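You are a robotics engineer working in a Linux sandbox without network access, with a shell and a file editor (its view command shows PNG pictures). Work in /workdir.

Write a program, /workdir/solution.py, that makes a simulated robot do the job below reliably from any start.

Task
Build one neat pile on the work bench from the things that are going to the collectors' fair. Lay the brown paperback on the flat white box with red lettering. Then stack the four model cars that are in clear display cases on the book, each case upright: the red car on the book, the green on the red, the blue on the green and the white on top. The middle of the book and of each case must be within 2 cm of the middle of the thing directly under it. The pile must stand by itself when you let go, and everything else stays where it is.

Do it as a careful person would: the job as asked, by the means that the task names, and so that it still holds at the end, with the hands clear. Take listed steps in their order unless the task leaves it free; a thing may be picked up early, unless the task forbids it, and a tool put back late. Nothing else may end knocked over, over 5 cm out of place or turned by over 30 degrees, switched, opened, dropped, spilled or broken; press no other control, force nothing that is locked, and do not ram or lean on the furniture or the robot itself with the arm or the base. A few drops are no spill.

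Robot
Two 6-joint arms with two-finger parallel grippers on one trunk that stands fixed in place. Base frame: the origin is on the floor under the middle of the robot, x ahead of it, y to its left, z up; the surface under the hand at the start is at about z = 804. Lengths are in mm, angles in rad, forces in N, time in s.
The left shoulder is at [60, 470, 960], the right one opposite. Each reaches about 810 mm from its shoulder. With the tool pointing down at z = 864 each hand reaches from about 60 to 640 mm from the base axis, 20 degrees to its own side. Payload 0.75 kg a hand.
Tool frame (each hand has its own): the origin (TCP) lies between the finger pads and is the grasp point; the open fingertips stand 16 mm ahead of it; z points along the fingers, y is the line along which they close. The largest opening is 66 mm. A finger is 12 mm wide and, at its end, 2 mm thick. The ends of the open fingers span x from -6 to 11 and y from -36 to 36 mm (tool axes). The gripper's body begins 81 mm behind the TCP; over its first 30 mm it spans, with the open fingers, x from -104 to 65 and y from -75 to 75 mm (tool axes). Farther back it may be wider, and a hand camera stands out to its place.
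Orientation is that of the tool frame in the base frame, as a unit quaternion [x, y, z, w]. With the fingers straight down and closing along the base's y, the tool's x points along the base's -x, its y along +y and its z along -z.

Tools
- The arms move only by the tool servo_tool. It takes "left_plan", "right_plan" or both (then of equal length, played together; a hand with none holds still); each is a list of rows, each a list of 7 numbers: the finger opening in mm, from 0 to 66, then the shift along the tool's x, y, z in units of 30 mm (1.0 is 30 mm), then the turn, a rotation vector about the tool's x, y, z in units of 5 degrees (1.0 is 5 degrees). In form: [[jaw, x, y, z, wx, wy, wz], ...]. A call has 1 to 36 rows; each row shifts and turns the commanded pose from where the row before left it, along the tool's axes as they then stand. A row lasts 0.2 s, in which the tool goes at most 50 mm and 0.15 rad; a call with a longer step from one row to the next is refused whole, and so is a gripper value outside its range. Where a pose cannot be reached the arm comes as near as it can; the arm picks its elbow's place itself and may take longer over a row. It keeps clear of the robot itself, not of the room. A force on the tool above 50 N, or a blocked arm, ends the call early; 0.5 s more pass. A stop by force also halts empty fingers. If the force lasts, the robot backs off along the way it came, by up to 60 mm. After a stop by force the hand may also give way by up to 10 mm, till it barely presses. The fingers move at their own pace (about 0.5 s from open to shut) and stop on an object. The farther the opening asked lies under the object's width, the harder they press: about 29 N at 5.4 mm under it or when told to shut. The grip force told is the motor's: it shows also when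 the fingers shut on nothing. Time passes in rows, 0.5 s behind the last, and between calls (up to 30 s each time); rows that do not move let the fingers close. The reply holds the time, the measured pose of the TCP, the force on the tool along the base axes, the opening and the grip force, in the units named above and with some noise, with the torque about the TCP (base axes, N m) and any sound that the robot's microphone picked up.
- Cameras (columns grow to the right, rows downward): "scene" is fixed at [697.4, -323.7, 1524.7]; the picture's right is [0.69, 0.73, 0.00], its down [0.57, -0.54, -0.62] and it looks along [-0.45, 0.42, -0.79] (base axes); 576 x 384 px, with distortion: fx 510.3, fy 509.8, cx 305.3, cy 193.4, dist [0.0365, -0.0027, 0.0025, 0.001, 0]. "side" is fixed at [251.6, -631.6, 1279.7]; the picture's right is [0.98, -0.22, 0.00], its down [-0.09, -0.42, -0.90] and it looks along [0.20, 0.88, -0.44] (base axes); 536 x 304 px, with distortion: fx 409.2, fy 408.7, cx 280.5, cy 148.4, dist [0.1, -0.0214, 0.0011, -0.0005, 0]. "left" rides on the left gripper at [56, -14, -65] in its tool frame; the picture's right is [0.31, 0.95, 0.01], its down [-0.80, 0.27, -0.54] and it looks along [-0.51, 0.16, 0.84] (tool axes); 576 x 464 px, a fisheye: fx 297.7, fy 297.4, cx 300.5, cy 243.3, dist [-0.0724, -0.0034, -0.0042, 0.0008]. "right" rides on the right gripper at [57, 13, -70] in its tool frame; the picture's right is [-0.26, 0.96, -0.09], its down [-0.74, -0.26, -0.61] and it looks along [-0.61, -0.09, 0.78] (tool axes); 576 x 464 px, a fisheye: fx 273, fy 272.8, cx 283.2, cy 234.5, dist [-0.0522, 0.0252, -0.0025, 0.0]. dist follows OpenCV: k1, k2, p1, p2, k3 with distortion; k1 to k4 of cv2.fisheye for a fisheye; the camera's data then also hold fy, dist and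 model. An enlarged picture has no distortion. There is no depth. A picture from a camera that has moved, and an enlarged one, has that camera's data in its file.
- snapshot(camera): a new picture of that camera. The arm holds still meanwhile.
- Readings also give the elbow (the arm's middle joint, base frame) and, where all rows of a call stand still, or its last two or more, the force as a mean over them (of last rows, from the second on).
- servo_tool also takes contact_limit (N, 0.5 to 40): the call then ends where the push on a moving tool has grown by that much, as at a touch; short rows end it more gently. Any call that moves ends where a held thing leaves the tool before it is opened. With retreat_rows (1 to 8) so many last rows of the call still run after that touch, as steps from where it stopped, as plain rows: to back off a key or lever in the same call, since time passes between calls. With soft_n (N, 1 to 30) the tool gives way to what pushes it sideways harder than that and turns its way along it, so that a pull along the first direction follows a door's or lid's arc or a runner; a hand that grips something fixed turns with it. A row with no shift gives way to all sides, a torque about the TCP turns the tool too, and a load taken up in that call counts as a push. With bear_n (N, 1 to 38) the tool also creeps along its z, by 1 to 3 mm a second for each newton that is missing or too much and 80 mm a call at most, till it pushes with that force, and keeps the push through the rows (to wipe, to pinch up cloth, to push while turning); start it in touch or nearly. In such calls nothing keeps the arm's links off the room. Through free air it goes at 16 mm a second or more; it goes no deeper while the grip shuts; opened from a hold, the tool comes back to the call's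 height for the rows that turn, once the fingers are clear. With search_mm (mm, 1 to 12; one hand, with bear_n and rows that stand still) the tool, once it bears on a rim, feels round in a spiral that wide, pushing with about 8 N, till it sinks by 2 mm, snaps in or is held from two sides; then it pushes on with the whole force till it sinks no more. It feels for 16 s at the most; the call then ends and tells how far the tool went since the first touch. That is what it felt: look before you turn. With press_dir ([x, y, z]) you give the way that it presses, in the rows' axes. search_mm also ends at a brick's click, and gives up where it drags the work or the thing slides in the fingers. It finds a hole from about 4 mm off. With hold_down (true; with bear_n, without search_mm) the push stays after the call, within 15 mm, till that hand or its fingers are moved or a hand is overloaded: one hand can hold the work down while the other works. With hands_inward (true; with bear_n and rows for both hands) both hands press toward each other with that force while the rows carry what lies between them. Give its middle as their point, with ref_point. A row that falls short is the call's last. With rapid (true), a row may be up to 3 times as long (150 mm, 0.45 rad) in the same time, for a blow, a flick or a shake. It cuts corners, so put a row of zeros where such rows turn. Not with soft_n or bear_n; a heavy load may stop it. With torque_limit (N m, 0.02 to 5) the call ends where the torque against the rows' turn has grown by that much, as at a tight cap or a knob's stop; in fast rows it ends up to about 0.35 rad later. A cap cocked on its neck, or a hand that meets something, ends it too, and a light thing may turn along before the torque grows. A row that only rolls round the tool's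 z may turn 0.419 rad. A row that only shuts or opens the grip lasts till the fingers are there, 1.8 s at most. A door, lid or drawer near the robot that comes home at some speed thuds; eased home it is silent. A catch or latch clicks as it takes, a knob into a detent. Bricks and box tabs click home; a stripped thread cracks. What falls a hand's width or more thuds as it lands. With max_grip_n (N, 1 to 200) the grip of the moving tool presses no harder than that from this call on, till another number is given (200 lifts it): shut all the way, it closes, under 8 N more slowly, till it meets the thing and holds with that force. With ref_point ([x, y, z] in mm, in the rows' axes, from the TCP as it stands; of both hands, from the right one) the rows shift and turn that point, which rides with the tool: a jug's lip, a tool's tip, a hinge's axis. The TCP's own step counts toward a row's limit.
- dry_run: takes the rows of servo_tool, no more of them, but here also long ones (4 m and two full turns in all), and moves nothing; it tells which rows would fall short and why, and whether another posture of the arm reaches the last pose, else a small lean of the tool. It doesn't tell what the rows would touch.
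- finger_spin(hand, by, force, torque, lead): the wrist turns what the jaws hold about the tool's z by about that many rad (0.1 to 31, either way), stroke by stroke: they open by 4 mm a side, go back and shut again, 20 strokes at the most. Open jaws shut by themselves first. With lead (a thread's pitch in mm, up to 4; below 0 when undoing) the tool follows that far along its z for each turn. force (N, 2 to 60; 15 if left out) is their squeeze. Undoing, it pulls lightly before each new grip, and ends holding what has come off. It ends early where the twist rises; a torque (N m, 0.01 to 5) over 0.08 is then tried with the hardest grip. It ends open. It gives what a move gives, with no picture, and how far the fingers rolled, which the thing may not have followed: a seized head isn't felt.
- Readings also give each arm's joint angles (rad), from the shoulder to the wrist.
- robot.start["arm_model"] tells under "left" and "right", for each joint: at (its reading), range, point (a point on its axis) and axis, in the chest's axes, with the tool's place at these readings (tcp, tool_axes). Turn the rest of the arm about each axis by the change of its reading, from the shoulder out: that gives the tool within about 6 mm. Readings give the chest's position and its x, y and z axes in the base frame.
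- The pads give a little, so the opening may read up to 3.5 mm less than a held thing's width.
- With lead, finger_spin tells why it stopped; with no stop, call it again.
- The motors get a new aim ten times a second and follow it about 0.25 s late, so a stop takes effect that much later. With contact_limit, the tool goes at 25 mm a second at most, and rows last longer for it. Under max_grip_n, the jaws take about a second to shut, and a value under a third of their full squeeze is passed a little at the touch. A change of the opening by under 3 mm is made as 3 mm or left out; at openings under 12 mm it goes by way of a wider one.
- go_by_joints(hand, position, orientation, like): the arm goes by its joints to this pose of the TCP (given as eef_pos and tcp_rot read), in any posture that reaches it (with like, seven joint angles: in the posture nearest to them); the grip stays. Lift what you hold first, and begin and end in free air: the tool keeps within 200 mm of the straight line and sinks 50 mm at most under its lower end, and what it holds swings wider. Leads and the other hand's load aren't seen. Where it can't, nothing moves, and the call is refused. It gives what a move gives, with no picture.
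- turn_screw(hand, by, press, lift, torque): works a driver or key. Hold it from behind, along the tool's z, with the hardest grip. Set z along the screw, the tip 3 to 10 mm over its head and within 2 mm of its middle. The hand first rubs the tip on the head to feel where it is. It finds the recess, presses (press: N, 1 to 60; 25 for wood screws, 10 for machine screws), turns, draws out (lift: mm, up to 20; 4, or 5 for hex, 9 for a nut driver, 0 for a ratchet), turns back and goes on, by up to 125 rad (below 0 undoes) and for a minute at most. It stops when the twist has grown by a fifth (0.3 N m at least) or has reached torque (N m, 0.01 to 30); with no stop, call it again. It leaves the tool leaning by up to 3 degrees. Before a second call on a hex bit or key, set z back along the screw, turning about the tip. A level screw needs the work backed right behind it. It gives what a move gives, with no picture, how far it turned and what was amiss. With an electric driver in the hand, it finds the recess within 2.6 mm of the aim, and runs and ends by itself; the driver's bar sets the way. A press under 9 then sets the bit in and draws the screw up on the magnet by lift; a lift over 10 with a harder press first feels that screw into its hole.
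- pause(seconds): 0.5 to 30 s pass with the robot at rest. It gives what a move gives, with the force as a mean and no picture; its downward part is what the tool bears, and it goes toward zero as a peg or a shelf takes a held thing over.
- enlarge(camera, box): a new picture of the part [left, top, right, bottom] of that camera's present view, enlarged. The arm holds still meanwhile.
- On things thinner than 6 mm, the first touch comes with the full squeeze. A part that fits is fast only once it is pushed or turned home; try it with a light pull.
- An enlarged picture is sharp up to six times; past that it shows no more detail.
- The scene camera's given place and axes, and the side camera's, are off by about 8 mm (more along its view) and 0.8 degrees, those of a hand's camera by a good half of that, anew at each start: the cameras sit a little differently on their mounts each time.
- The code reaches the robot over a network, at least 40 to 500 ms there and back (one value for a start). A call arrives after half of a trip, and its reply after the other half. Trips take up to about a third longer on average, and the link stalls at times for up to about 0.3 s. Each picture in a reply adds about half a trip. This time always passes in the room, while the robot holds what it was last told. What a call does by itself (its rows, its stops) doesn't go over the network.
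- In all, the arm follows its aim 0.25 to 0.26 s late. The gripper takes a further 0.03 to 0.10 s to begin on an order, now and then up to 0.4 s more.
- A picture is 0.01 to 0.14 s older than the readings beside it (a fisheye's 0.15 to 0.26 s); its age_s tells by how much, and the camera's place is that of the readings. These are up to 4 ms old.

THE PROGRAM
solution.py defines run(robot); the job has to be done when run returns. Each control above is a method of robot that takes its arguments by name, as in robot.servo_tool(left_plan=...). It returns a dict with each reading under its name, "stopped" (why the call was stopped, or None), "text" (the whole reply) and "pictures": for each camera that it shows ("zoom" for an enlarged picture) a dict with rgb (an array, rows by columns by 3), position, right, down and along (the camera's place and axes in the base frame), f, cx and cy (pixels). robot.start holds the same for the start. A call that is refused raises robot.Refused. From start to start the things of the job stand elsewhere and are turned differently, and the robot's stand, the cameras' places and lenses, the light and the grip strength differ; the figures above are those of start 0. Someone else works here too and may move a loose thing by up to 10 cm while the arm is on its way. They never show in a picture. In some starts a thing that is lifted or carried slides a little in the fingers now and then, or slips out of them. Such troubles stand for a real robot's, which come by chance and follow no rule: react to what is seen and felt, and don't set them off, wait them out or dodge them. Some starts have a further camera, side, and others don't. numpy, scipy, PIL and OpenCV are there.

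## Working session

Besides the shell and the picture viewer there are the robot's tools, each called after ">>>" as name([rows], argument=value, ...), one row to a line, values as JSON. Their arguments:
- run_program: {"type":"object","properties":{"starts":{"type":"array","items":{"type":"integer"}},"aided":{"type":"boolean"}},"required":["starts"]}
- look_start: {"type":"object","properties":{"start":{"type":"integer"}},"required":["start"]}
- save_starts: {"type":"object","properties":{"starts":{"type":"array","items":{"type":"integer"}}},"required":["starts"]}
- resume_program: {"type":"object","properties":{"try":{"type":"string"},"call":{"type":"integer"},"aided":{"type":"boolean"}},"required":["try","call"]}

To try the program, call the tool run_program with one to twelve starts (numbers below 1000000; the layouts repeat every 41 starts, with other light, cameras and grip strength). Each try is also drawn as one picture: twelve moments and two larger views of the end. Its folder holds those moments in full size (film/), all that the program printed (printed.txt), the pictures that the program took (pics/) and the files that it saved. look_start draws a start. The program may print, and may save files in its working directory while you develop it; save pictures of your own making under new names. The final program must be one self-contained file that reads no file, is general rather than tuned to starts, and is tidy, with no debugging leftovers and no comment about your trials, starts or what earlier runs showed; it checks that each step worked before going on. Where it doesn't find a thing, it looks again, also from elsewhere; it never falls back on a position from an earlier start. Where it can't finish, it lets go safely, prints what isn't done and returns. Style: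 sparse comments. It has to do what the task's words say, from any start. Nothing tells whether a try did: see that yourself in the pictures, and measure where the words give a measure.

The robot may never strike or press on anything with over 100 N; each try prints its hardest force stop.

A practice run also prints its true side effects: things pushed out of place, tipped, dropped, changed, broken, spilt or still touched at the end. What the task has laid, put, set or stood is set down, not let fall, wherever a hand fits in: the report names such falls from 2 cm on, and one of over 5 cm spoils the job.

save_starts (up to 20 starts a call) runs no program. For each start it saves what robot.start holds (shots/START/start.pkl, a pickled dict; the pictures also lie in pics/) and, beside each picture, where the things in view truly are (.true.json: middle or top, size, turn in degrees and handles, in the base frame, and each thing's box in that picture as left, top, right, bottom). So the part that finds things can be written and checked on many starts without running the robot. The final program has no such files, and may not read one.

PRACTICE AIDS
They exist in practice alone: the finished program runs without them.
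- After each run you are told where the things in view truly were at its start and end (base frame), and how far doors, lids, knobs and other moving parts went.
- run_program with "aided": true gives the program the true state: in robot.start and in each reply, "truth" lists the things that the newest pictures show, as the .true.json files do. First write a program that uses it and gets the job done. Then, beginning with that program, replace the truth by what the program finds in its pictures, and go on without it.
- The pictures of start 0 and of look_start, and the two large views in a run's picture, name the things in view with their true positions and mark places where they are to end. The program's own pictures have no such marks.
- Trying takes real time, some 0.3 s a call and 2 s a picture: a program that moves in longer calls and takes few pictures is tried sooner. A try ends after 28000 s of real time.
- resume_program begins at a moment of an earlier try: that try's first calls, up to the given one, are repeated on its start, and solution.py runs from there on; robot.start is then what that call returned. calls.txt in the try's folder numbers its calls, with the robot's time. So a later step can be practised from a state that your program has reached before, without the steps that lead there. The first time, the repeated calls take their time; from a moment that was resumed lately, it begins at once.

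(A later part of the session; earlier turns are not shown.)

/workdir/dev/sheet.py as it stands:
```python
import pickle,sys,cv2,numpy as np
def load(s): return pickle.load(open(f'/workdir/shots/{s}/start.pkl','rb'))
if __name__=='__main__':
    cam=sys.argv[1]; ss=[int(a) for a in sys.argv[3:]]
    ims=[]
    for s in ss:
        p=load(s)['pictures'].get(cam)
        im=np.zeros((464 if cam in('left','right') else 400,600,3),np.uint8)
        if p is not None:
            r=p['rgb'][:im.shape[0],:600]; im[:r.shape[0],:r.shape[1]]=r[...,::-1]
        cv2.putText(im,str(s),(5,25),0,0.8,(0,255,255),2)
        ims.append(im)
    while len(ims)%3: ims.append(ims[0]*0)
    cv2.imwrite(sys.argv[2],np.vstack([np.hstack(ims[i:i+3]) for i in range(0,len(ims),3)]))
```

```bash
cd /workdir; ls; ls src dev runs; cat build.sh; cat src/a_geom.py
```

```text
build.sh
dev
pics
runs
shots
solution.py
src
start0
view
dev:
__pycache__
base.py
ortho.py
plot.py
reg0.pkl
reg23.pkl
reg33.pkl
sheet.py
sol.py
t_finger.py
t_model.py
t_obj.py
t_reg.py
t_sag.py
t_sag2.py
t_sag3.py
truth.py

runs:
004_start0
005_start0
005_start23
005_start33
006_start0
007_start33

src:
a_geom.py
b_view.py
c_edges.py
#!/bin/bash
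cd /workdir; cat src/*.py > dev/sol.py
"""Stacks the paperback and the four cased model cars on the flat white box."""
import itertools

import cv2
import numpy as np
from scipy import ndimage
from scipy.spatial.transform import Rotation

HANDS = ("left", "right")
CARS = ("red", "green", "blue", "white")
UP = np.array([0.0, 0.0, 1.0])
DEG = np.pi / 180


class GiveUp(Exception):
    """The job cannot be carried further."""


class Retry(Exception):
    """A step did not work; the hands are free and the bench has to be looked at again."""


# ---------------------------------------------------------------- geometry

def rx(a):
    c, s = np.cos(a), np.sin(a)
    return np.array([[1.0, 0, 0], [0, c, -s], [0, s, c]])


def ry(a):
    c, s = np.cos(a), np.sin(a)
    return np.array([[c, 0, s], [0, 1.0, 0], [-s, 0, c]])


def rz(a):
    c, s = np.cos(a), np.sin(a)
    return np.array([[c, -s, 0], [s, c, 0], [0, 0, 1.0]])


def exp_rot(w):
    return cv2.Rodrigues(np.asarray(w, float))[0]


def log_rot(rot):
    return Rotation.from_matrix(rot).as_rotvec()


def frame(rot=None, pos=(0, 0, 0)):
    pose = np.eye(4)
    if rot is not None:
        pose[:3, :3] = rot
    pose[:3, 3] = pos
    return pose


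def inverse(pose):
    return frame(pose[:3, :3].T, -pose[:3, :3].T @ pose[:3, 3])


def apply(pose, points):
    return np.asarray(points, float) @ pose[:3, :3].T + pose[:3, 3]


def shifted(pose, shift):
    return frame(pose[:3, :3], pose[:3, 3] + shift)


def nudged(pose, delta):
    """Shifts by delta[:3] and turns about its own origin by delta[3:6], both in outer axes."""
    return frame(exp_rot(delta[3:6]) @ pose[:3, :3], pose[:3, 3] + delta[:3])


def difference(a, b):
    return np.r_[b[:3, 3] - a[:3, 3], log_rot(b[:3, :3] @ a[:3, :3].T)]


def turned_about(pose, point, turn):
    rot = exp_rot(turn)
    return frame(rot @ pose[:3, :3], point + rot @ (pose[:3, 3] - point))


def unit(v):
    return v / np.maximum(np.linalg.norm(v, axis=-1, keepdims=True), 1e-9)


def yaw_of(pose):
    return np.arctan2(pose[1, 0], pose[0, 0])


def wrap(angle, period=2 * np.pi):
    return (angle + period / 2) % period - period / 2


def tool_rot(heading, lean=0.0, roll=0.0):
    """Fingers down, leaning toward the heading, rolled about their own axis."""
    return rz(heading) @ ry(np.pi - lean) @ rz(roll)


def least_squares(residuals, x, scale, rounds=6):
    """Gauss-Newton; residuals(x) gives (rows weighted robustly, plain rows). Returns x and its covariance."""
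    x, scale = np.array(x, float), np.asarray(scale, float)
    for _ in range(rounds):
        robust, plain = residuals(x)
        now = np.r_[robust, plain]
        jac = np.array([np.concatenate(residuals(x + 1e-3 * s)) - now for s in np.diag(scale)]).T * 1e3
        weight = np.r_[1 / (1 + (robust / 2) ** 2), np.ones(len(plain))]
        cov = np.linalg.inv(jac.T @ (jac * weight[:, None]) + 1e-6 * np.eye(len(x)))
        step = cov @ jac.T @ (now * weight)
        x -= step * scale
        if np.abs(step).max() < 2e-3:
            break
    return x, cov * np.outer(scale, scale)
```

```bash
cd /workdir; cat src/b_view.py; cat src/c_edges.py
```

```text
# ---------------------------------------------------------------- pictures

class View:
    """A picture with its lens and the best known pose of its camera."""

    def __init__(self, picture, camera):
        self.camera = camera
        self.rgb = cv2.GaussianBlur(picture["rgb"].astype(np.float32), (0, 0), 0.6)
        self.focal = np.array([picture["f"], picture.get("fy", picture["f"])])
        self.centre = np.array([picture["cx"], picture["cy"]])
        self.model = picture.get("model")
        self.dist = np.array(picture["dist"], float) if self.model else np.zeros(5)
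        u, _, v = np.linalg.svd(np.array([picture["right"], picture["down"], picture["along"]]).T)
        self.given = frame(u @ v, picture["position"])
        self.pose = self.given
        self.clear = np.ones(self.rgb.shape[:2], np.uint8)
        if self.model == "fisheye":
            lit = (cv2.GaussianBlur(self.rgb.max(2), (0, 0), 2) > 45).astype(np.uint8)
            hull = cv2.convexHull(cv2.findNonZero(lit))
            self.clear = cv2.fillConvexPoly(np.zeros_like(lit), hull, 1)
        self.clear = cv2.erode(self.clear, np.ones((7, 7), np.uint8), borderValue=0)
        self.wood = None

    @property
    def eye(self):
        return self.pose[:3, 3]

    def project(self, points, pose=None):
        pose = self.pose if pose is None else pose
        local = (np.asarray(points, float) - pose[:3, 3]) @ pose[:3, :3]
        x, y, z, k = local[..., 0], local[..., 1], local[..., 2], self.dist
        if self.model == "fisheye":
            r = np.maximum(np.hypot(x, y), 1e-9)
            t = np.arctan2(r, z)
            s = np.minimum(t, 1.4) ** 2
            gain = t * (1 + s * (k[0] + s * (k[1] + s * (k[2] + s * k[3])))) / r
            u, v = x * gain, y * gain
        else:
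            x, y = x / np.maximum(z, 1e-3), y / np.maximum(z, 1e-3)
            s = np.minimum(x * x + y * y, 1.2)
            gain = 1 + s * (k[0] + s * (k[1] + s * k[4]))
            u = x * gain + 2 * k[2] * x * y + k[3] * (s + 2 * x * x)
            v = y * gain + 2 * k[3] * x * y + k[2] * (s + 2 * y * y)
        return np.clip(np.stack([u, v], -1) * self.focal + self.centre, -1e4, 1e4)

    def rays(self, pixels):
        """Unit rays in the camera's axes."""
        flat, k = (np.asarray(pixels, float).reshape(-1, 2) - self.centre) / self.focal, self.dist
        if self.model == "fisheye":
            r = np.linalg.norm(flat, axis=1)
            t = r
            for _ in range(12):
                s = np.minimum(t, 1.4) ** 2
                t = r / (1 + s * (k[0] + s * (k[1] + s * (k[2] + s * k[3]))))
            return np.c_[unit(flat) * np.sin(t)[:, None], np.cos(t)]
        flat = cv2.undistortPoints(flat[:, None], np.eye(3), k)[:, 0]
        return unit(np.c_[flat, np.ones(len(flat))])

    def sample(self, pixels, image=None):
        image = self.rgb if image is None else image
        flat = pixels.reshape(-1, 2).astype(np.float32)
        count = len(flat)
        flat = np.r_[flat, np.zeros((1024 - count % 1024, 2), np.float32)].reshape(-1, 1024, 2)
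        mode = cv2.INTER_NEAREST if image.dtype == np.uint8 else cv2.INTER_LINEAR
        values = cv2.remap(image, flat, None, mode).reshape((-1,) + image.shape[2:])
        return values[:count].reshape(pixels.shape[:-1] + image.shape[2:])

    def sees(self, pixels):
        return self.sample(pixels, self.clear) > 0

    def blank(self, points, grow=7):
        """Marks the hull of the points as hiding what lies behind it."""
        hull = cv2.convexHull(np.round(self.project(points)).astype(np.int32))
        cv2.fillConvexPoly(self.clear, hull, 0)
        cv2.polylines(self.clear, [hull], True, 0, 2 * grow)

    def learn_wood(self, level):
        """Finds the bench's colour in this picture and the pixels that have it."""
        spots = self.project(bench_grid(level, 10)[11:].reshape(-1, 3))
        seen = tint(self.sample(spots[self.sees(spots)]))
        seen = seen[(seen[:, 2] > 0.2) & (seen[:, 0] > 3.6) & (np.abs(seen[:, 1] - 0.18) < 0.22)]
        self.tone = np.median(seen, 0) if len(seen) > 20 else np.array([5.0, 0.18, 0.5])
        self.tint = tint(cv2.GaussianBlur(self.rgb, (0, 0), 0.8)) - self.tone.astype(np.float32)
        light, red, yellow = self.tint.transpose(2, 0, 1)
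        shade = np.minimum(light, 0)
        self.wood = ((np.abs(red + 0.1 * shade) < 0.11 - 0.05 * shade) & (light > -1.1)
                     & (yellow > -0.5 * self.tone[2] - 0.15 * shade) & (yellow < 0.5) & (self.clear > 0)).astype(np.uint8)


def tint(rgb):
    """Log brightness, red over green and green over blue."""
    log = np.log(rgb + 10)
    return np.stack([log.mean(-1), log[..., 0] - log[..., 1], log[..., 1] - log[..., 2]], -1)


def on_level(pose, rays, level):
    way = rays @ pose[:3, :3].T
    return pose[:3, 3] + way * ((level - pose[2, 3]) / np.minimum(way[:, 2], -0.02))[:, None]


BENCH_CORNER = np.array([200.0, -500.0])
BENCH_SPAN = (560, 1040)


def bench_grid(level, step=1):
    x, y = np.meshgrid(*(c + np.arange(0, s, step) for c, s in zip(BENCH_CORNER, BENCH_SPAN)), indexing="ij")
    return np.stack([x, y, np.full(x.shape, level)], -1)


# ---------------------------------------------------------------- the bench's grain as a map

def grain(view, level):
    """The wood grain seen from straight above at 1 mm a pixel, and how much each pixel counts."""
    points = bench_grid(level, 4)
    pixels = view.project(points)
    size = np.linalg.svd(np.stack(np.gradient(pixels, 4, axis=(0, 1)), -1), compute_uv=False)[..., 1]
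    spread = np.array([[0.25, 0, 0], [0, 0.25, 0]])

    def full(image):
        return cv2.warpAffine(image.astype(np.float32), spread, BENCH_SPAN[::-1], borderMode=cv2.BORDER_REPLICATE,
                              flags=cv2.INTER_LINEAR | cv2.WARP_INVERSE_MAP)

    def blur(image, sigma):
        return cv2.GaussianBlur(image, (0, 0), sigma)

    pixels, size = full(pixels), full(size)
    wood = view.sample(pixels, view.wood & view.clear) * (size > 0.3)
    wood = cv2.erode(wood.astype(np.uint8), np.ones((7, 7), np.uint8)).astype(np.float32)
    light = view.sample(pixels, np.log(view.rgb[..., 1] + view.rgb[..., 2] + 20)) * wood
    fine = (blur(light, 1.2) / (blur(wood, 1.2) + 1e-3) - blur(light, 5) / (blur(wood, 5) + 1e-3)) * wood
    power = np.sqrt(blur(fine * fine, 10) / (blur(wood, 10) + 1e-3) + 0.004 ** 2)
    return np.clip(fine / power, -2.5, 2.5), wood * np.minimum(size, 1.5) ** 2


class GrainMap:
    PATCH = 40

    def __init__(self, level):
        self.level = level
        self.total = np.zeros(BENCH_SPAN, np.float32)
        self.weight = np.zeros(BENCH_SPAN, np.float32)

    def add(self, view):
        image, weight = grain(view, self.level)
        self.total += image * weight
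        self.weight += weight

    def matches(self, view, reach):
        """Patch centres, the view's rays to them, and each patch's likeness to the map at every shift."""
        image, weight = grain(view, self.level)
        known = cv2.copyMakeBorder(self.total / (self.weight + 0.01), *[reach] * 4, cv2.BORDER_CONSTANT)
        n, spots, scores = self.PATCH, [], []
        for i, j in itertools.product(*(range(0, s - n + 1, n * 3 // 4) for s in BENCH_SPAN)):
            if np.mean((weight[i:i + n, j:j + n] > 0) & (self.weight[i:i + n, j:j + n] > 0)) > 0.35:
                window = known[i:i + n + 2 * reach, j:j + n + 2 * reach]
                scores.append(cv2.matchTemplate(window, image[i:i + n, j:j + n], cv2.TM_CCORR) / n ** 2)
                spots.append([*(BENCH_CORNER + [i, j] + (n - 1) / 2), self.level])
        spots = np.array(spots).reshape(-1, 3)
        return spots, unit((spots - view.eye) @ view.pose[:3, :3]), np.array(scores)

    def coarse_pose(self, view, spread):
        """Searches round the view's pose, spread (mm, rad) wide, for the one that suits the map best."""
        reach = int(min(48, 6 + 2.5 * spread[0] + 800 * spread[1]))
        spots, rays, scores = self.matches(view, reach)
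        if len(spots) < 6:
            return view.pose
        sigma = np.repeat(spread, 3)
        moves = np.array([on_level(nudged(view.pose, d * 0.01), rays, self.level) - spots
                          for d in np.diag(sigma)])[..., :2] * 100
        rng = np.random.default_rng(0)
        tries = rng.normal(size=(6000, 6))
        index = np.arange(len(spots))
        for width, smooth in ((0.35, 3.0), (0.2, 2.0), (0.12, 1.2), (0.06, 0.6), (0.03, 0.3), (0.0, 0.3)):
            soft = ndimage.gaussian_filter(ndimage.maximum_filter(scores, (1, int(smooth) + 1, int(smooth) + 1)),
                                           (0, smooth / 2, smooth / 2))
            cell = np.clip(np.round(np.tensordot(tries, moves, 1) + reach).astype(int), 0, 2 * reach)
            merit = soft[index, cell[..., 0], cell[..., 1]].sum(1) - 0.05 * (tries ** 2).sum(1)
            best = tries[np.argsort(-merit)[:100]]
            mixed = best[rng.integers(100, size=(3, 3000))]
            tries = np.r_[best, mixed[0] + 0.5 * (mixed[1] - mixed[2]) * rng.random((3000, 1))
                          + width * rng.normal(size=(3000, 6)) * rng.random((3000, 1))]
        return nudged(view.pose, best[0] * sigma)

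    def ties(self, view):
        """Rays of the view, the map's points that they meet, and a weight matrix for each pair."""
        reach = 5
        spots, rays, scores = self.matches(view, reach)
        found = []
        for spot, ray, score in zip(spots, rays, scores):
            away = np.hypot(*np.mgrid[1 - reach:reach, 1 - reach:reach])
            i, j = np.unravel_index(np.argmax(score[1:-1, 1:-1] - 0.004 * away ** 2), away.shape)
            near = score[i:i + 3, j:j + 3].astype(float)
            twist = (near[2, 2] + near[0, 0] - near[0, 2] - near[2, 0]) / 4
            bend = -np.array([[near[0, 1] - 2 * near[1, 1] + near[2, 1], twist],
                              [twist, near[1, 0] - 2 * near[1, 1] + near[1, 2]]])
            values, axes = np.linalg.eigh(bend)
            if near[1, 1] > 0.15 and values[1] > 0.015:
                values = np.maximum(values, 0.002)
                slope = np.array([near[2, 1] - near[0, 1], near[1, 2] - near[1, 0]]) / 2
                shift = np.array([i, j]) + 1 - reach + axes @ np.clip(axes.T @ slope / values, -1.5, 1.5)
                found.append((ray, spot + [*shift, 0], np.sqrt(np.maximum(values - 0.004, 0) * 40)[:, None] * axes.T))
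        return tuple(np.array(column) for column in zip(*found)) if len(found) >= 5 else None

    def locate(self, view, spread):
        """Corrects the view's pose by the grain; returns its ties, or None and leaves the pose."""
        guess, sigma = view.pose, np.repeat(spread, 3)
        view.pose = self.coarse_pose(view, spread)
        for _ in range(2):
            ties = self.ties(view)
            if ties is None:
                break

            def residuals(delta):
                return tie_errors(nudged(guess, delta), ties, self.level), delta / sigma

            delta, _ = least_squares(residuals, difference(guess, view.pose), sigma)
            view.pose = nudged(guess, delta)
        if ties is not None:
            good = np.linalg.norm(tie_errors(view.pose, ties, self.level).reshape(-1, 2), axis=1) < 2
            if good.sum() >= 8 and good.mean() > 0.6:
                return tuple(column[good] for column in ties)
        view.pose = guess
        return None


def tie_errors(pose, ties, level, spots=None):
    rays, mapped, weights = ties
    miss = on_level(pose, rays, level) - (mapped if spots is None else spots)
    return np.einsum("nij,nj->ni", weights, miss[:, :2]).ravel()


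# ---------------------------------------------------------------- edges

class Outline:
    """Points on a model's edges in its own axes, each with the edge's direction and a point just inside."""

    def __init__(self, edges, spacing, margin=2.0):
        parts = []
        for number, (a, b, inside) in enumerate(edges):
            length = np.linalg.norm(b - a)
            along = np.linspace(margin, length - margin, max(2, int(length / spacing)))[:, None]
            points = a + unit(b - a) * along
            parts.append((points, points + unit(b - a), points + unit(inside), np.full(len(points), number)))
        self.points, self.ahead, self.inside, self.edge = (np.concatenate(p) for p in zip(*parts))

    def keep(self, mask):
        self.points, self.ahead, self.inside, self.edge = (p[mask] for p in (self.points, self.ahead, self.inside, self.edge))
        return self

    def in_picture(self, view, pose):
        """The points' pixels and the outward normals there."""
        pixels, ahead, inside = (view.project(apply(pose, p)) for p in (self.points, self.ahead, self.inside))
        normals = unit(ahead - pixels)[:, ::-1] * [1, -1]
        return pixels, normals * np.where(np.sum(normals * (inside - pixels), 1) > 0, -1, 1)[:, None]


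def edge_profiles(view, pixels, normals, reach, dark):
    """How strong an edge lies at each step along the normals; with dark, only edges that are dark inside."""
    steps = np.arange(-reach - 1, reach + 2)[:, None]
    spots = pixels[:, None] + steps * normals[:, None]
    along = (normals[:, ::-1] * [1, -1])[:, None]
    left, middle, right = (view.sample(spots + k * along) for k in (-1.5, 0, 1.5))
    mean = (left + middle + right) / 3
    across, lengthwise = mean[:, 2:] - mean[:, :-2], (right - left)[:, 1:-1] / 1.5
    if dark:
        strength = across.mean(-1) - 0.7 * np.abs(lengthwise.mean(-1))
    else:
        strength = (np.linalg.norm(across, axis=-1) - 0.7 * np.linalg.norm(lengthwise, axis=-1)) / 1.7
    brightest = ndimage.maximum_filter1d(mean.mean(-1), 7, axis=1)[:, 1:-1]
    return np.maximum(strength, 0) / (brightest + 25) * view.sees(spots)[:, 1:-1]


def nearest_edges(view, pixels, normals, reach, dark):
    """The likeliest edge near each pixel: its offset along the normal and a weight, 0 where there is none."""
    strength = edge_profiles(view, pixels, normals, reach + 1, dark)
    before, here, after = strength[:, :-2], strength[:, 1:-1], strength[:, 2:]
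    peaks = np.where((here >= before) & (here >= after), here / (here + 0.12), 0)
    best = np.argmax(peaks * np.exp(-0.5 * (np.arange(-reach, reach + 1) / (0.8 * reach)) ** 2), 1)
    rows = np.arange(len(best))
    a, b, c, weight = (s[rows, best] for s in (before, here, after, peaks))
    return best - reach + (c - a) / np.maximum(2 * (2 * b - a - c), 1e-6), np.where(weight > 0.22, weight, 0)


def edge_merit(view, outline, poses, dark, blur):
    """For each pose, the summed evidence of edges under the outline."""
    pixels, normals = outline.in_picture(view, poses[0])
    spots = view.project(np.einsum("kij,nj->kni", poses[:, :3, :3], outline.points) + poses[:, None, :3, 3])
    ahead = view.project(np.einsum("kij,nj->kni", poses[:, :3, :3], outline.ahead) + poses[:, None, :3, 3])
    turned = unit(ahead - spots)[..., ::-1] * [1, -1]
    turned *= np.sign(np.sum(turned[0] * normals, 1))[:, None]
    soft = cv2.GaussianBlur(view.rgb, (0, 0), blur)
    outer, inner = view.sample(spots + 1.2 * blur * turned, soft), view.sample(spots - 1.2 * blur * turned, soft)
    step = (outer - inner).mean(-1) if dark else np.linalg.norm(outer - inner, axis=-1) / 1.7
    step = np.maximum(step, 0) / (np.maximum(outer, inner).mean(-1) + 25)
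    return (step / (step + 0.25) * view.sees(spots)).sum(1)
```

```bash
cd /workdir; cat dev/base.py; cat dev/t_finger.py; cat dev/t_model.py
```

```text
import numpy as np, cv2
from scipy.spatial.transform import Rotation as Rot

def rotvec(w): return Rot.from_rotvec(w).as_matrix()
def rz(a): c,s=np.cos(a),np.sin(a); return np.array([[c,-s,0],[s,c,0],[0,0,1.]])
def ry(a): c,s=np.cos(a),np.sin(a); return np.array([[c,0,s],[0,1.,0],[-s,0,c]])
def rx(a): c,s=np.cos(a),np.sin(a); return np.array([[1.,0,0],[0,c,-s],[0,s,c]])
def T(R,p):
    M=np.eye(4); M[:3,:3]=R; M[:3,3]=p; return M
def inv(M): return T(M[:3,:3].T,-M[:3,:3].T@M[:3,3])
def app(M,P): return np.asarray(P)@M[:3,:3].T+M[:3,3]
def logR(R): return Rot.from_matrix(R).as_rotvec()
def read(r,h): return T(Rot.from_quat(r[h+'_tcp_rot']).as_matrix(),r[h+'_eef_pos'])

class Kin:
    def __init__(s,start,h):
        m=start['arm_model'][h]; P=np.array(m['point']); s.h=h
        s.sh=P[1]+np.array(start['chest position'])
        s.l1=np.linalg.norm(P[3]-P[1]); s.l2=np.linalg.norm(P[5]-P[3]); s.l3=np.linalg.norm(np.array(m['tcp'])-P[5])
        s.bend=np.arccos((P[3,2]-P[1,2])/s.l1)-m['at'][1]
        s.bend=np.arctan2(60,300)
        s.sg=m['axis'][0][2]; s.rng=np.array(m['range'])
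    def frames(s,q):
        R0=rz(s.sg*q[0]); R1=R0@ry(q[1]+s.bend); el=s.sh+R1[:,2]*s.l1
        R2=R0@ry(q[1]+q[3]); w=el+R2[:,2]*s.l2
        R3=R2@rz(s.sg*q[4]); R4=R3@ry(q[5]); R=R4@rz(s.sg*q[6])
        axes=np.array([s.sg*R0[:,2],R0[:,1],np.zeros(3),R0[:,1],s.sg*R2[:,2],R3[:,1],s.sg*R[:,2]])
        pts=np.array([s.sh,s.sh,s.sh,el,w,w,w])
        return T(R,w+R[:,2]*s.l3),axes,pts
    def fk(s,q): return s.frames(q)[0]
    def jac(s,q):
        M,a,p=s.frames(q); return np.vstack([np.cross(a,M[:3,3]-p).T,a.T])
    def ik(s,M):
        R=M[:3,:3]; w=M[:3,3]-R[:,2]*s.l3-s.sh; d=np.linalg.norm(w)
        if d>s.l1+s.l2-1: return []
        az=np.arctan2(w[1],w[0]); e=np.arctan2(np.hypot(w[0],w[1]),w[2])
        a1=np.arccos((s.l1**2+d*d-s.l2**2)/(2*s.l1*d)); a2=np.arccos((s.l2**2+d*d-s.l1**2)/(2*s.l2*d))
        q1=e-a1-s.bend; q3=e+a2-q1
        W=(rz(az)@ry(q1+q3)).T@R; out=[]
        for sg in(1,-1):
            q=np.array([s.sg*az,q1,0,q3,s.sg*np.arctan2(sg*W[1,2],sg*W[0,2]),sg*np.arccos(np.clip(W[2,2],-1,1)),s.sg*np.arctan2(sg*W[2,1],-sg*W[2,0])])
            if np.all(q>=s.rng[:,0]-1e-9) and np.all(q<=s.rng[:,1]+1e-9): out.append(q)
        return out

def tool(az,tilt,roll=0):
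    return rz(np.radians(az))@ry(np.pi-np.radians(tilt))@rz(np.radians(roll))

class Cam:
    def __init__(s,p):
        s.rgb=p['rgb']; s.f=np.array([p['f'],p.get('fy',p['f'])]); s.c=np.array([p['cx'],p['cy']])
        s.model=p.get('model'); s.k=p.get('dist')
        U,_,V=np.linalg.svd(np.array([p['right'],p['down'],p['along']]).T)
        s.T=T(U@V,p['position'])
    def pix(s,C):
        x,y,z=C[...,0],C[...,1],C[...,2]
        if s.model=='fisheye':
            r=np.maximum(np.hypot(x,y),1e-9); t=np.arctan2(r,z); t2=np.minimum(t,1.45)**2; k=s.k
            g=t*(1+t2*(k[0]+t2*(k[1]+t2*(k[2]+t2*k[3]))))/r; u,v=x*g,y*g
        else:
            z=np.maximum(z,1e-3); u,v=x/z,y/z
            if s.model=='radial':
                k=s.k; r2=np.minimum(u*u+v*v,1.5); g=1+r2*(k[0]+r2*(k[1]+r2*k[4]))
                u,v=u*g+2*k[2]*u*v+k[3]*(r2+2*u*u),v*g+k[2]*(r2+2*v*v)+2*k[3]*u*v
        return np.stack([u,v],-1)*s.f+s.c
    def proj(s,P,M=None):
        M=s.T if M is None else M
        return s.pix((np.asarray(P,float)-M[:3,3])@M[:3,:3])
    def rays(s,uv):
        uv=np.asarray(uv,float).reshape(-1,1,2); K=np.array([[s.f[0],0,s.c[0]],[0,s.f[1],s.c[1]],[0,0,1]])
        if s.model=='fisheye':
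            n=(uv[:,0]-s.c)/s.f; d=np.maximum(np.linalg.norm(n,axis=1),1e-9); t=d.copy(); k=s.k
            for _ in range(12):
                t2=np.minimum(t,1.45)**2; t=d/(1+t2*(k[0]+t2*(k[1]+t2*(k[2]+t2*k[3]))))
            return np.c_[n/d[:,None]*np.sin(t)[:,None],np.cos(t)]
        n=cv2.undistortPoints(uv,K,np.array(s.k) if s.model else None)[:,0]
        v=np.c_[n,np.ones(len(n))]; return v/np.linalg.norm(v,axis=1)[:,None]
    def on_plane(s,uv,z,M=None):
        M=s.T if M is None else M
        d=s.rays(uv)@M[:3,:3].T; return M[:3,3]+d*((z-M[2,3])/d[:,2])[:,None]
import sys,os,pickle,time; sys.path.insert(0,'/workdir/dev')
from sol import *
from base import read
from sheet import load
from scipy.optimize import least_squares as lsq
from scipy.sparse import lil_matrix
np.set_printoptions(precision=2,suppress=True,linewidth=200)
def outline(p,w=66):
    E=[]
    for s in(1,-1):
        P=lambda x,y,z:np.array([x,s*(w/2+y),z],float)
        A,A2,B=P(p[0],0,p[7]),P(p[0],p[2],p[7]),P(p[1],0,p[7])
        E+=[(A2,P(p[3],p[4],-30),np.array([-1,-s,0.])),(A,B,np.array([0,0,-1.])),(B,P(p[5],p[6],-40),np.array([1,s,0.]))]
    o=Outline([(a,a+unit(b-a)*L,i) for(a,b,i),L in zip(E,[45.7,11.2,55]*2)],1.5,1.0); return o
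p=np.array([8.5,-3.5,1.5,20,22,-22,5.5,16.])
V=[]
for s in sorted(map(int,os.listdir('shots'))):
    d=load(s)
    for h in HANDS:
        v=View(d['pictures'][h],h); v.pose=v.given=inverse(read(d,h))@v.given; V.append(v)
log=pickle.load(open('runs/006_start0/log.pkl','rb'))
sg=np.array([4,4,4,.45*DEG,.45*DEG,.45*DEG])
X=[]
for v in V:
    o=outline(p); o.keep(np.arange(len(o.edge))%3==0); c=np.zeros(3)
    for span,st,bl in((18,3,5),(4,1,2)):
        g=np.array(list(itertools.product(np.arange(-span,span+1,st),repeat=3)))+c
        poses=np.tile(np.eye(4),(len(g),1,1)); poses[:,:3,3]=-g
        c=g[np.argmax(edge_merit(v,o,poses,True,bl))]
    X.append(np.r_[c,0,0,0])
X=np.array(X)
for reach in(14,8,5,3,3):
    obs=[]
    for v,x in zip(V,X):
        v.pose=nudged(v.given,x); px,n=outline(p).in_picture(v,np.eye(4)); off,w=nearest_edges(v,px,n,reach,True); obs.append((px+n*off[:,None],n,w))
    N=len(obs[0][2])
    def res(z):
        o=outline(z[:8]); xs=z[8:].reshape(-1,6)
        return np.concatenate([np.r_[((v.project(o.points,nudged(v.given,x*sg))-u)*n).sum(1)*w,x] for v,x,(u,n,w) in zip(V,xs,obs)])
    S=lil_matrix((len(V)*(N+6),8+6*len(V)),dtype=int); S[:,:8]=1
    for i in range(len(V)): S[i*(N+6):(i+1)*(N+6),8+6*i:14+6*i]=1
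    r=lsq(res,np.r_[p,(X/sg).ravel()],jac_sparsity=S,loss='soft_l1',max_nfev=25); p=r.x[:8]; X=r.x[8:].reshape(-1,6)*sg
    e=r.fun.reshape(len(V),-1)[:,:N]
    print(reach,p,np.sqrt((e**2).mean()),X[:,:3].mean(0),X[:,:3].std(0),X[:,3:].std(0)/DEG)
for i in(0,1,46,47,66,67): print((X[i,:3]@V[i].given[:3,:3]))
print('cam-frame std',np.array([x[:3]@v.given[:3,:3] for x,v in zip(X,V)]).std(0),'found',np.sort([(o[2]>0).mean() for o in obs])[:10])
ims=[]
for i in(0,1,10,21,32,43):
    v=V[i]; im=cv2.resize(np.clip((v.rgb[130:400,100:480,::-1]/255)**.6*255,0,255).astype(np.uint8),None,fx=1.5,fy=1.5)
    for u in v.project(outline(p).points): cv2.circle(im,tuple(np.round((u-[100,130]+.5)*1.5-.5).astype(int)),1,(0,0,255),-1)
    ims.append(im)
cv2.imwrite('view/a.png',np.vstack([np.hstack(ims[:3]),np.hstack(ims[3:])]))
import sys,pickle,time; sys.path.insert(0,'/workdir/dev')
from sol import *
from base import Kin,read
from scipy.optimize import least_squares as lsq
np.set_printoptions(precision=1,suppress=True,linewidth=200)
def grav(k,q):
    M,a,p=k.frames(q); el,w=p[3],p[4]
    ms=[(0.8,k.sh+(el-k.sh)*0.7),(0.75,el+(w-el)*0.55),(0.4,apply(M,[0,0,-165])),(0.6,apply(M,[-25,0,-100]))]
    first=[0,0,0,1,2,2,3]
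    return np.array([sum(np.cross(c-p[j],[0,0,-9.81*m])@a[j] for m,c in ms[first[j]:]) for j in range(7)])/1000
for s,z in((0,804),(23,799),(33,804)):
    st=pickle.load(open(f'/workdir/runs/005_start{s}/log.pkl','rb'))['start']
    S,out=pickle.load(open(f'/workdir/dev/reg{s}.pkl','rb'))
    out=[o for o in out if o[4] is not None]
    K={h:Kin(st,h) for h in HANDS}
    D=[]
    for h,r,given,pose,ties in out:
        M=read(r,h); q=np.array(r[h+'_joint angles']); J=K[h].jac(q)
        tau=J.T@np.r_[np.array(r[h+'_wrist_force'])/1000,r[h+'_wrist_torque']]
        mount=inverse(M)@given
        D.append((h,M,mount,J,grav(K[h],q),tau,pose,ties,unit((ties[1]-S[:3,3])@S[:3,:3])))
    for name,use in(('offs',[1,0,0,0,0]),('offs+grav',[1,1,0,0,0]),('offs+sign',[1,0,1,0,0]),('offs+grav+sign',[1,1,1,0,0]),('+fric',[1,1,1,1,0]),('+base',[1,1,1,1,1])):
        def model(x,d):
            h,M,mount,J,g,tau,*_=d; p=x[6+40*(h=='right'):][:40]
            dq=use[0]*p[0:7]*2*DEG+use[1]*p[7:14]*g*DEG*[1,.3,1,.5,2,2,4]+use[2]*p[14:21]*np.tanh(g/0.03)*DEG+use[3]*p[21:28]*tau*DEG*[.3,.3,1,.5,2,2,4]
            Mt=nudged(M,J@dq); Mt=shifted(turned_about(Mt,K[h].sh,use[4]*p[31:34]*DEG),use[4]*p[28:31]*5)
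            return Mt@nudged(mount,p[34:40]*[4,4,4,.5*DEG,.5*DEG,.5*DEG])
        def res(x):
            Sx=nudged(S,x[:6]*[8,8,8,DEG,DEG,DEG])
            return np.concatenate([tie_errors(model(x,d),d[7],z,on_level(Sx,d[8],z))*0.5 for d in D]+[x])
        x=lsq(res,np.zeros(86),loss='soft_l1').x
        Sx=nudged(S,x[:6]*[8,8,8,DEG,DEG,DEG]); E=[]
        for d in D:
            P=model(x,d); sp=on_level(Sx,d[8],z); sg=np.repeat([5,2*DEG],3)
            dl,_=least_squares(lambda e:(tie_errors(nudged(P,e),d[7],z,sp),e/sg),np.zeros(6),sg); E.append(dl/[1,1,1,DEG,DEG,DEG])
        print(s,name,'resid',np.std(E,0).round(2).tolist())
        if name in('offs+grav+sign','+fric'):
            print('  scene',x[:6]*[8,8,8,1,1,1])
            for p in(x[6:46],x[46:]): print('  off',p[:7]*2,'grav',p[7:14]*[1,.3,1,.5,2,2,4],'sign',p[14:21],'fric',p[21:28]*[.3,.3,1,.5,2,2,4],'mount',p[34:]*[4,4,4,.5,.5,.5])
```

```bash
cd /workdir; cat dev/t_obj.py; cat dev/t_sag3.py; cat dev/sheet.py dev/truth.py; cat solution.py; cat shots/0/pics/*scene*.true.json | head -c 2500
```

```text
import sys,pickle,time; sys.path.insert(0,'/workdir/dev')
from sol import *
from scipy.optimize import least_squares as lsq
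np.set_printoptions(precision=2,suppress=True,linewidth=200)
def box_edges(half,eye,inner):
    E=[]
    for a in range(3):
        b,c=(a+1)%3,(a+2)%3
        for sb,sc in itertools.product((-1,1),repeat=2):
            fb,fc=sb*eye[b]>half[b],sc*eye[c]>half[c]
            if fb!=fc or(inner and fb and fc and a!=2):
                p=np.zeros(3); p[b],p[c]=sb*half[b],sc*half[c]; d=np.eye(3)[a]*half[a]; E.append((p-d,p+d,-p))
    return E
for s,z in((0,804),(23,799),(33,804)):
    log=pickle.load(open(f'/workdir/runs/005_start{s}/log.pkl','rb'))
    S,out=pickle.load(open(f'/workdir/dev/reg{s}.pkl','rb'))
    dS={0:[3,5.4,-1.2,.3,-.8,.4],23:[4.9,-11.7,1.6,-.4,.2,.4],33:[2.2,1.1,6.4,-.1,-.2,-.1]}[s]*np.array([1,1,1,DEG,DEG,DEG]); Sx=nudged(S,dS)
    V=[View(t['pictures']['zoom'],'scene') for t in log['tiles']]
    for v in V: v.pose=Sx
    for (h,M,r,p),(h,r,given,pose,ties) in zip(log['views'],out):
        v=View(p['pictures'][h],h); sp=on_level(Sx,unit((ties[1]-S[:3,3])@S[:3,:3]),z); sg=np.repeat([15,4*DEG],3)
        v.pose=nudged(pose,least_squares(lambda e:(tie_errors(nudged(pose,e),ties,z,sp),e/sg),np.zeros(6),sg)[0]); V.append(v)
    for t in log['start']['truth']:
        n=t['name']
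        if n not in('cased model car','document box','paperback'): continue
        half={'c':[51,25,3.5],'d':[60,45,15],'p':[89,56,11]}[n[0]]; dark=n[0]=='c'
        x=np.r_[t['centre'][:2],t['foot_top_z'][0]+half[2],t['yaw'],half]; x0=x.copy()
        P=lambda x:frame(rz(x[3]*DEG),x[:3])
        for mm in(8,5,3,2,2):
            obs=[]
            for v in V:
                o=Outline(box_edges(x[4:],apply(inverse(P(x)),v.eye),not dark),4,3); px,nn=o.in_picture(v,P(x)); sc=v.focal[0]/np.linalg.norm(v.eye-x[:3])
                off,w=nearest_edges(v,px,nn,max(2,int(mm*sc)),dark)
                if (w>0).mean()>0.5: obs.append((v,o.points/x[4:],px+nn*off[:,None],nn,w))
            x=lsq(lambda x:np.concatenate([((v.project(apply(P(x),u*x[4:]))-m)*nn).sum(1)*w*2 for v,u,m,nn,w in obs]),x,loss='cauchy').x
        print(s,n,len(obs),(x-x0)[:4],x[4:]*2,'foot',round(x[2]-x[6]-z,2))
import sys,pickle,time; sys.path.insert(0,'/workdir/dev')
from sol import *
from base import Kin,read
from scipy.optimize import least_squares as lsq
np.set_printoptions(precision=4,suppress=True,linewidth=200)
D=[]
st,log=pickle.load(open('runs/007_start33/log.pkl','rb')); K={h:Kin(st,h) for h in HANDS}
seqs=[(K[h],[(C[h],r) for C,r in log],h) for h in HANDS]
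for s in(0,23,33):
    l=pickle.load(open(f'/workdir/runs/005_start{s}/log.pkl','rb'))
    seqs+=[(Kin(l['start'],h),[(M,r) for hh,M,r,p in l['views'] if hh==h and abs(r[h+'_joint angles'][5])>0.3][:13],h) for h in HANDS]
for k,seq,h in seqs:
    for (M0,r0),(M,r) in zip(seq,seq[1:]):
        q=np.array(r[h+'_joint angles']); dq=q-r0[h+'_joint angles']
        if min(abs(dq[[1,3]]))>0.0025:
            P,a,p=k.frames(q); rad=rz(k.sg*q[0])[:,0]
            D.append((k.jac(q),difference(read(r,h),M),np.clip(dq/0.003,-1,1),(p[3]-k.sh)@rad/300,(p[4]-p[3])@rad/300,P[:3,2]@rad,np.cross(P[:3,2],UP)@a.T))
print(len(D))
def model(x,sg,el,fo,to,tw):
    e=np.zeros(7); e[0]=x[0]*sg[0]; G=el*x[1]+fo+to*x[2]
    e[1]=-x[3]*G+sg[1]*(x[4]+x[5]*G); G3=fo+to*x[2]
    e[3]=-x[6]*G3+sg[3]*(x[7]+x[8]*G3)
    e[4:]=x[9]*sg[4:]+x[10]*tw[4:]; return e
def res(x): return np.concatenate([(J@model(x,*a)-d)*[1,1,1,150,150,150] for J,d,*a in D])
r=lsq(res,np.r_[.003,1.5,.3,.01,.005,.005,.005,.005,.002,.003,.005],loss='soft_l1'); print(r.x,r.fun.reshape(-1,6).std(0))
import pickle,sys,cv2,numpy as np
def load(s): return pickle.load(open(f'/workdir/shots/{s}/start.pkl','rb'))
if __name__=='__main__':
    cam=sys.argv[1]; ss=[int(a) for a in sys.argv[3:]]
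    ims=[]
    for s in ss:
        p=load(s)['pictures'].get(cam)
        im=np.zeros((464 if cam in('left','right') else 400,600,3),np.uint8)
        if p is not None:
            r=p['rgb'][:im.shape[0],:600]; im[:r.shape[0],:r.shape[1]]=r[...,::-1]
        cv2.putText(im,str(s),(5,25),0,0.8,(0,255,255),2)
        ims.append(im)
    while len(ims)%3: ims.append(ims[0]*0)
    cv2.imwrite(sys.argv[2],np.vstack([np.hstack(ims[i:i+3]) for i in range(0,len(ims),3)]))
import json,glob
def things(s):
    T={}
    for f in glob.glob(f'/workdir/shots/{s}/pics/*.true.json'):
        for t in json.load(open(f))['things']:
            T[(t['name'],tuple(t['centre']))]=t
    return [t for k,t in sorted(T.items())]
import sys; sys.path.insert(0,'/workdir/dev')
from base import *
import pickle
def run(robot):
    st=robot.start; K={h:Kin(st,h) for h in('left','right')}
    log=[]; rng=np.random.default_rng(2); C={}
    for h,s in(('left',1),('right',-1)):
        C[h]=T(tool(-50*s,20),[400,200*s,1000]); M=C[h]
        r=robot.go_by_joints(hand=h,position=M[:3,3].tolist(),orientation=Rot.from_matrix(M[:3,:3]).as_quat().tolist(),like=K[h].ik(M)[0].tolist())
    log.append((dict(C),r))
    for i in range(120):
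        N={}; amp=rng.choice([3,8,20,80])
        for h,s in(('left',1),('right',-1)):
            while 1:
                d=rng.normal(size=3)*amp
                if i%2: d[:2]=0
                M=T(C[h][:3,:3]@rotvec(rng.normal(size=3)*amp*0.002*(i%2==0)),C[h][:3,3]+d); p=M[:3,3]; qs=K[h].ik(M)
                if 280<p[0]<600 and 120<p[1]*s<330 and 940<p[2]<1090 and qs and qs[0][5]>0.35 and qs[0][3]>0.65 and M[2,2]<-0.6 and abs(qs[0][6])<2: break
            N[h]=M
        n=int(max(1,*[max(np.linalg.norm(N[h][:3,3]-C[h][:3,3])/15,np.linalg.norm(logR(C[h][:3,:3].T@N[h][:3,:3]))/0.1)+1 for h in K]))
        P={}
        for h in K:
            w=logR(C[h][:3,:3].T@N[h][:3,:3]); P[h+'_plan']=[[66,*((C[h][:3,:3]@rotvec(w*j/n)).T@(N[h][:3,3]-C[h][:3,3])/n/30),*(w/n/np.radians(5))] for j in range(n)]
        r=robot.servo_tool(**P); C=N; log.append((dict(C),r))
        if r['stopped']: print(i,r['stopped'])
        if i%10==0: log.append((dict(C),robot.pause(seconds=2)))
    pickle.dump((st,log),open('log.pkl','wb'))
{"time_s": 0.0, "things": [{"name": "paperback", "centre": [480.0, 252.0, 867.0], "size": [22.0, 112.0, 178.0], "yaw": -93.0, "tilt": 90, "foot_top_z": [856.0, 878.0], "box": [401, 131, 526, 230]}, {"name": "document box", "centre": [353.0, 88.0, 819.0], "size": [120.0, 90.0, 30.0], "yaw": 67.0, "tilt": 0, "foot_top_z": [804.0, 834.0], "box": [297, 171, 381, 237]}, {"name": "cased model car", "centre": [509.0, 111.0, 827.0], "size": [102.0, 50.0, 47.0], "yaw": -4.0, "tilt": 0, "foot_top_z": [804.0, 851.0], "box": [384, 215, 454, 287]}, {"name": "cased model car", "centre": [499.0, -71.0, 827.0], "size": [102.0, 50.0, 47.0], "yaw": -1.0, "tilt": 0, "foot_top_z": [804.0, 851.0], "box": [298, 280, 369, 359]}, {"name": "cased model car", "centre": [304.0, -85.0, 827.0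], "size": [102.0, 50.0, 47.0], "yaw": -97.0, "tilt": 0, "foot_top_z": [804.0, 851.0], "box": [207, 209, 277, 273]}, {"name": "cased model car", "centre": [392.0, -126.0, 827.0], "size": [102.0, 50.0, 47.0], "yaw": -94.0, "tilt": 0, "foot_top_z": [804.0, 851.0], "box": [220, 257, 293, 330]}, {"name": "parts box", "centre": [480.0, 251.0, 830.0], "size": [113.0, 74.0, 52.0], "yaw": -93.0, "tilt": 0, "foot_top_z": [804.0, 856.0], "box": [417, 201, 450, 229]}, {"name": "paint jar cap", "centre": [585.0, -170.0, 844.0], "size": [33.0, 33.0, 12.0], "yaw": -108.0, "tilt": 0, "foot_top_z": [838.0, 850.0]}, {"name": "paint jar", "centre": [585.0, -170.0, 821.0], "size": [35.0, 35.0, 34.0], "yaw": -108.0, "tilt": 0, "foot_top_z": [804.0, 838.0]}, {"name": "paint jar cap", "centre": [630.0, -235.0, 844.0], "size": [33.0, 33.0, 12.0], "yaw": -63.0, "tilt": 0, "foot_top_z": [838.0, 850.0]}, {"name": "paint jar", "centre": [630.0, -235.0, 821.0], "size": [35.0, 35.0, 34.0], "yaw": -63.0, "tilt": 0, "foot_top_z": [804.0, 838.0]}, {"name": "dull fastback body shell", "centre": [597.0, 255.0, 812.0], "size": [75.0, 29.0, 17.0], "yaw": -118.0, "tilt": 0, "foot_top_z": [804.0, 821.0], "box": [489, 226, 538, 251]}, {"name": "dull van body shell", "centre": [658.0, 73.0, 817.0], "size": [73.0, 30.0, 28.0], "yaw": -137.0, "tilt": 0, "foot_top_z": [804.0, 831.0], "box": [453, 321, 511, 348]}, {"name": "paint jar cap", "centre": [702.0, -158.0, 844.0], "size": [33.0, 33.0, 12.0], "yaw": -101.0, "tilt": 0, "foot_top_z": [838.0, 850.0]}, {"name": "flat rechargeable battery", "centre": [632.0, -297.0, 811.0], "size": [50.0, 14.0, 14.0], "yaw": -18.0, "tilt": 0, "foot_top_z": [804.0, 818.0]}, {"name": "paint jar", "centre":
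```

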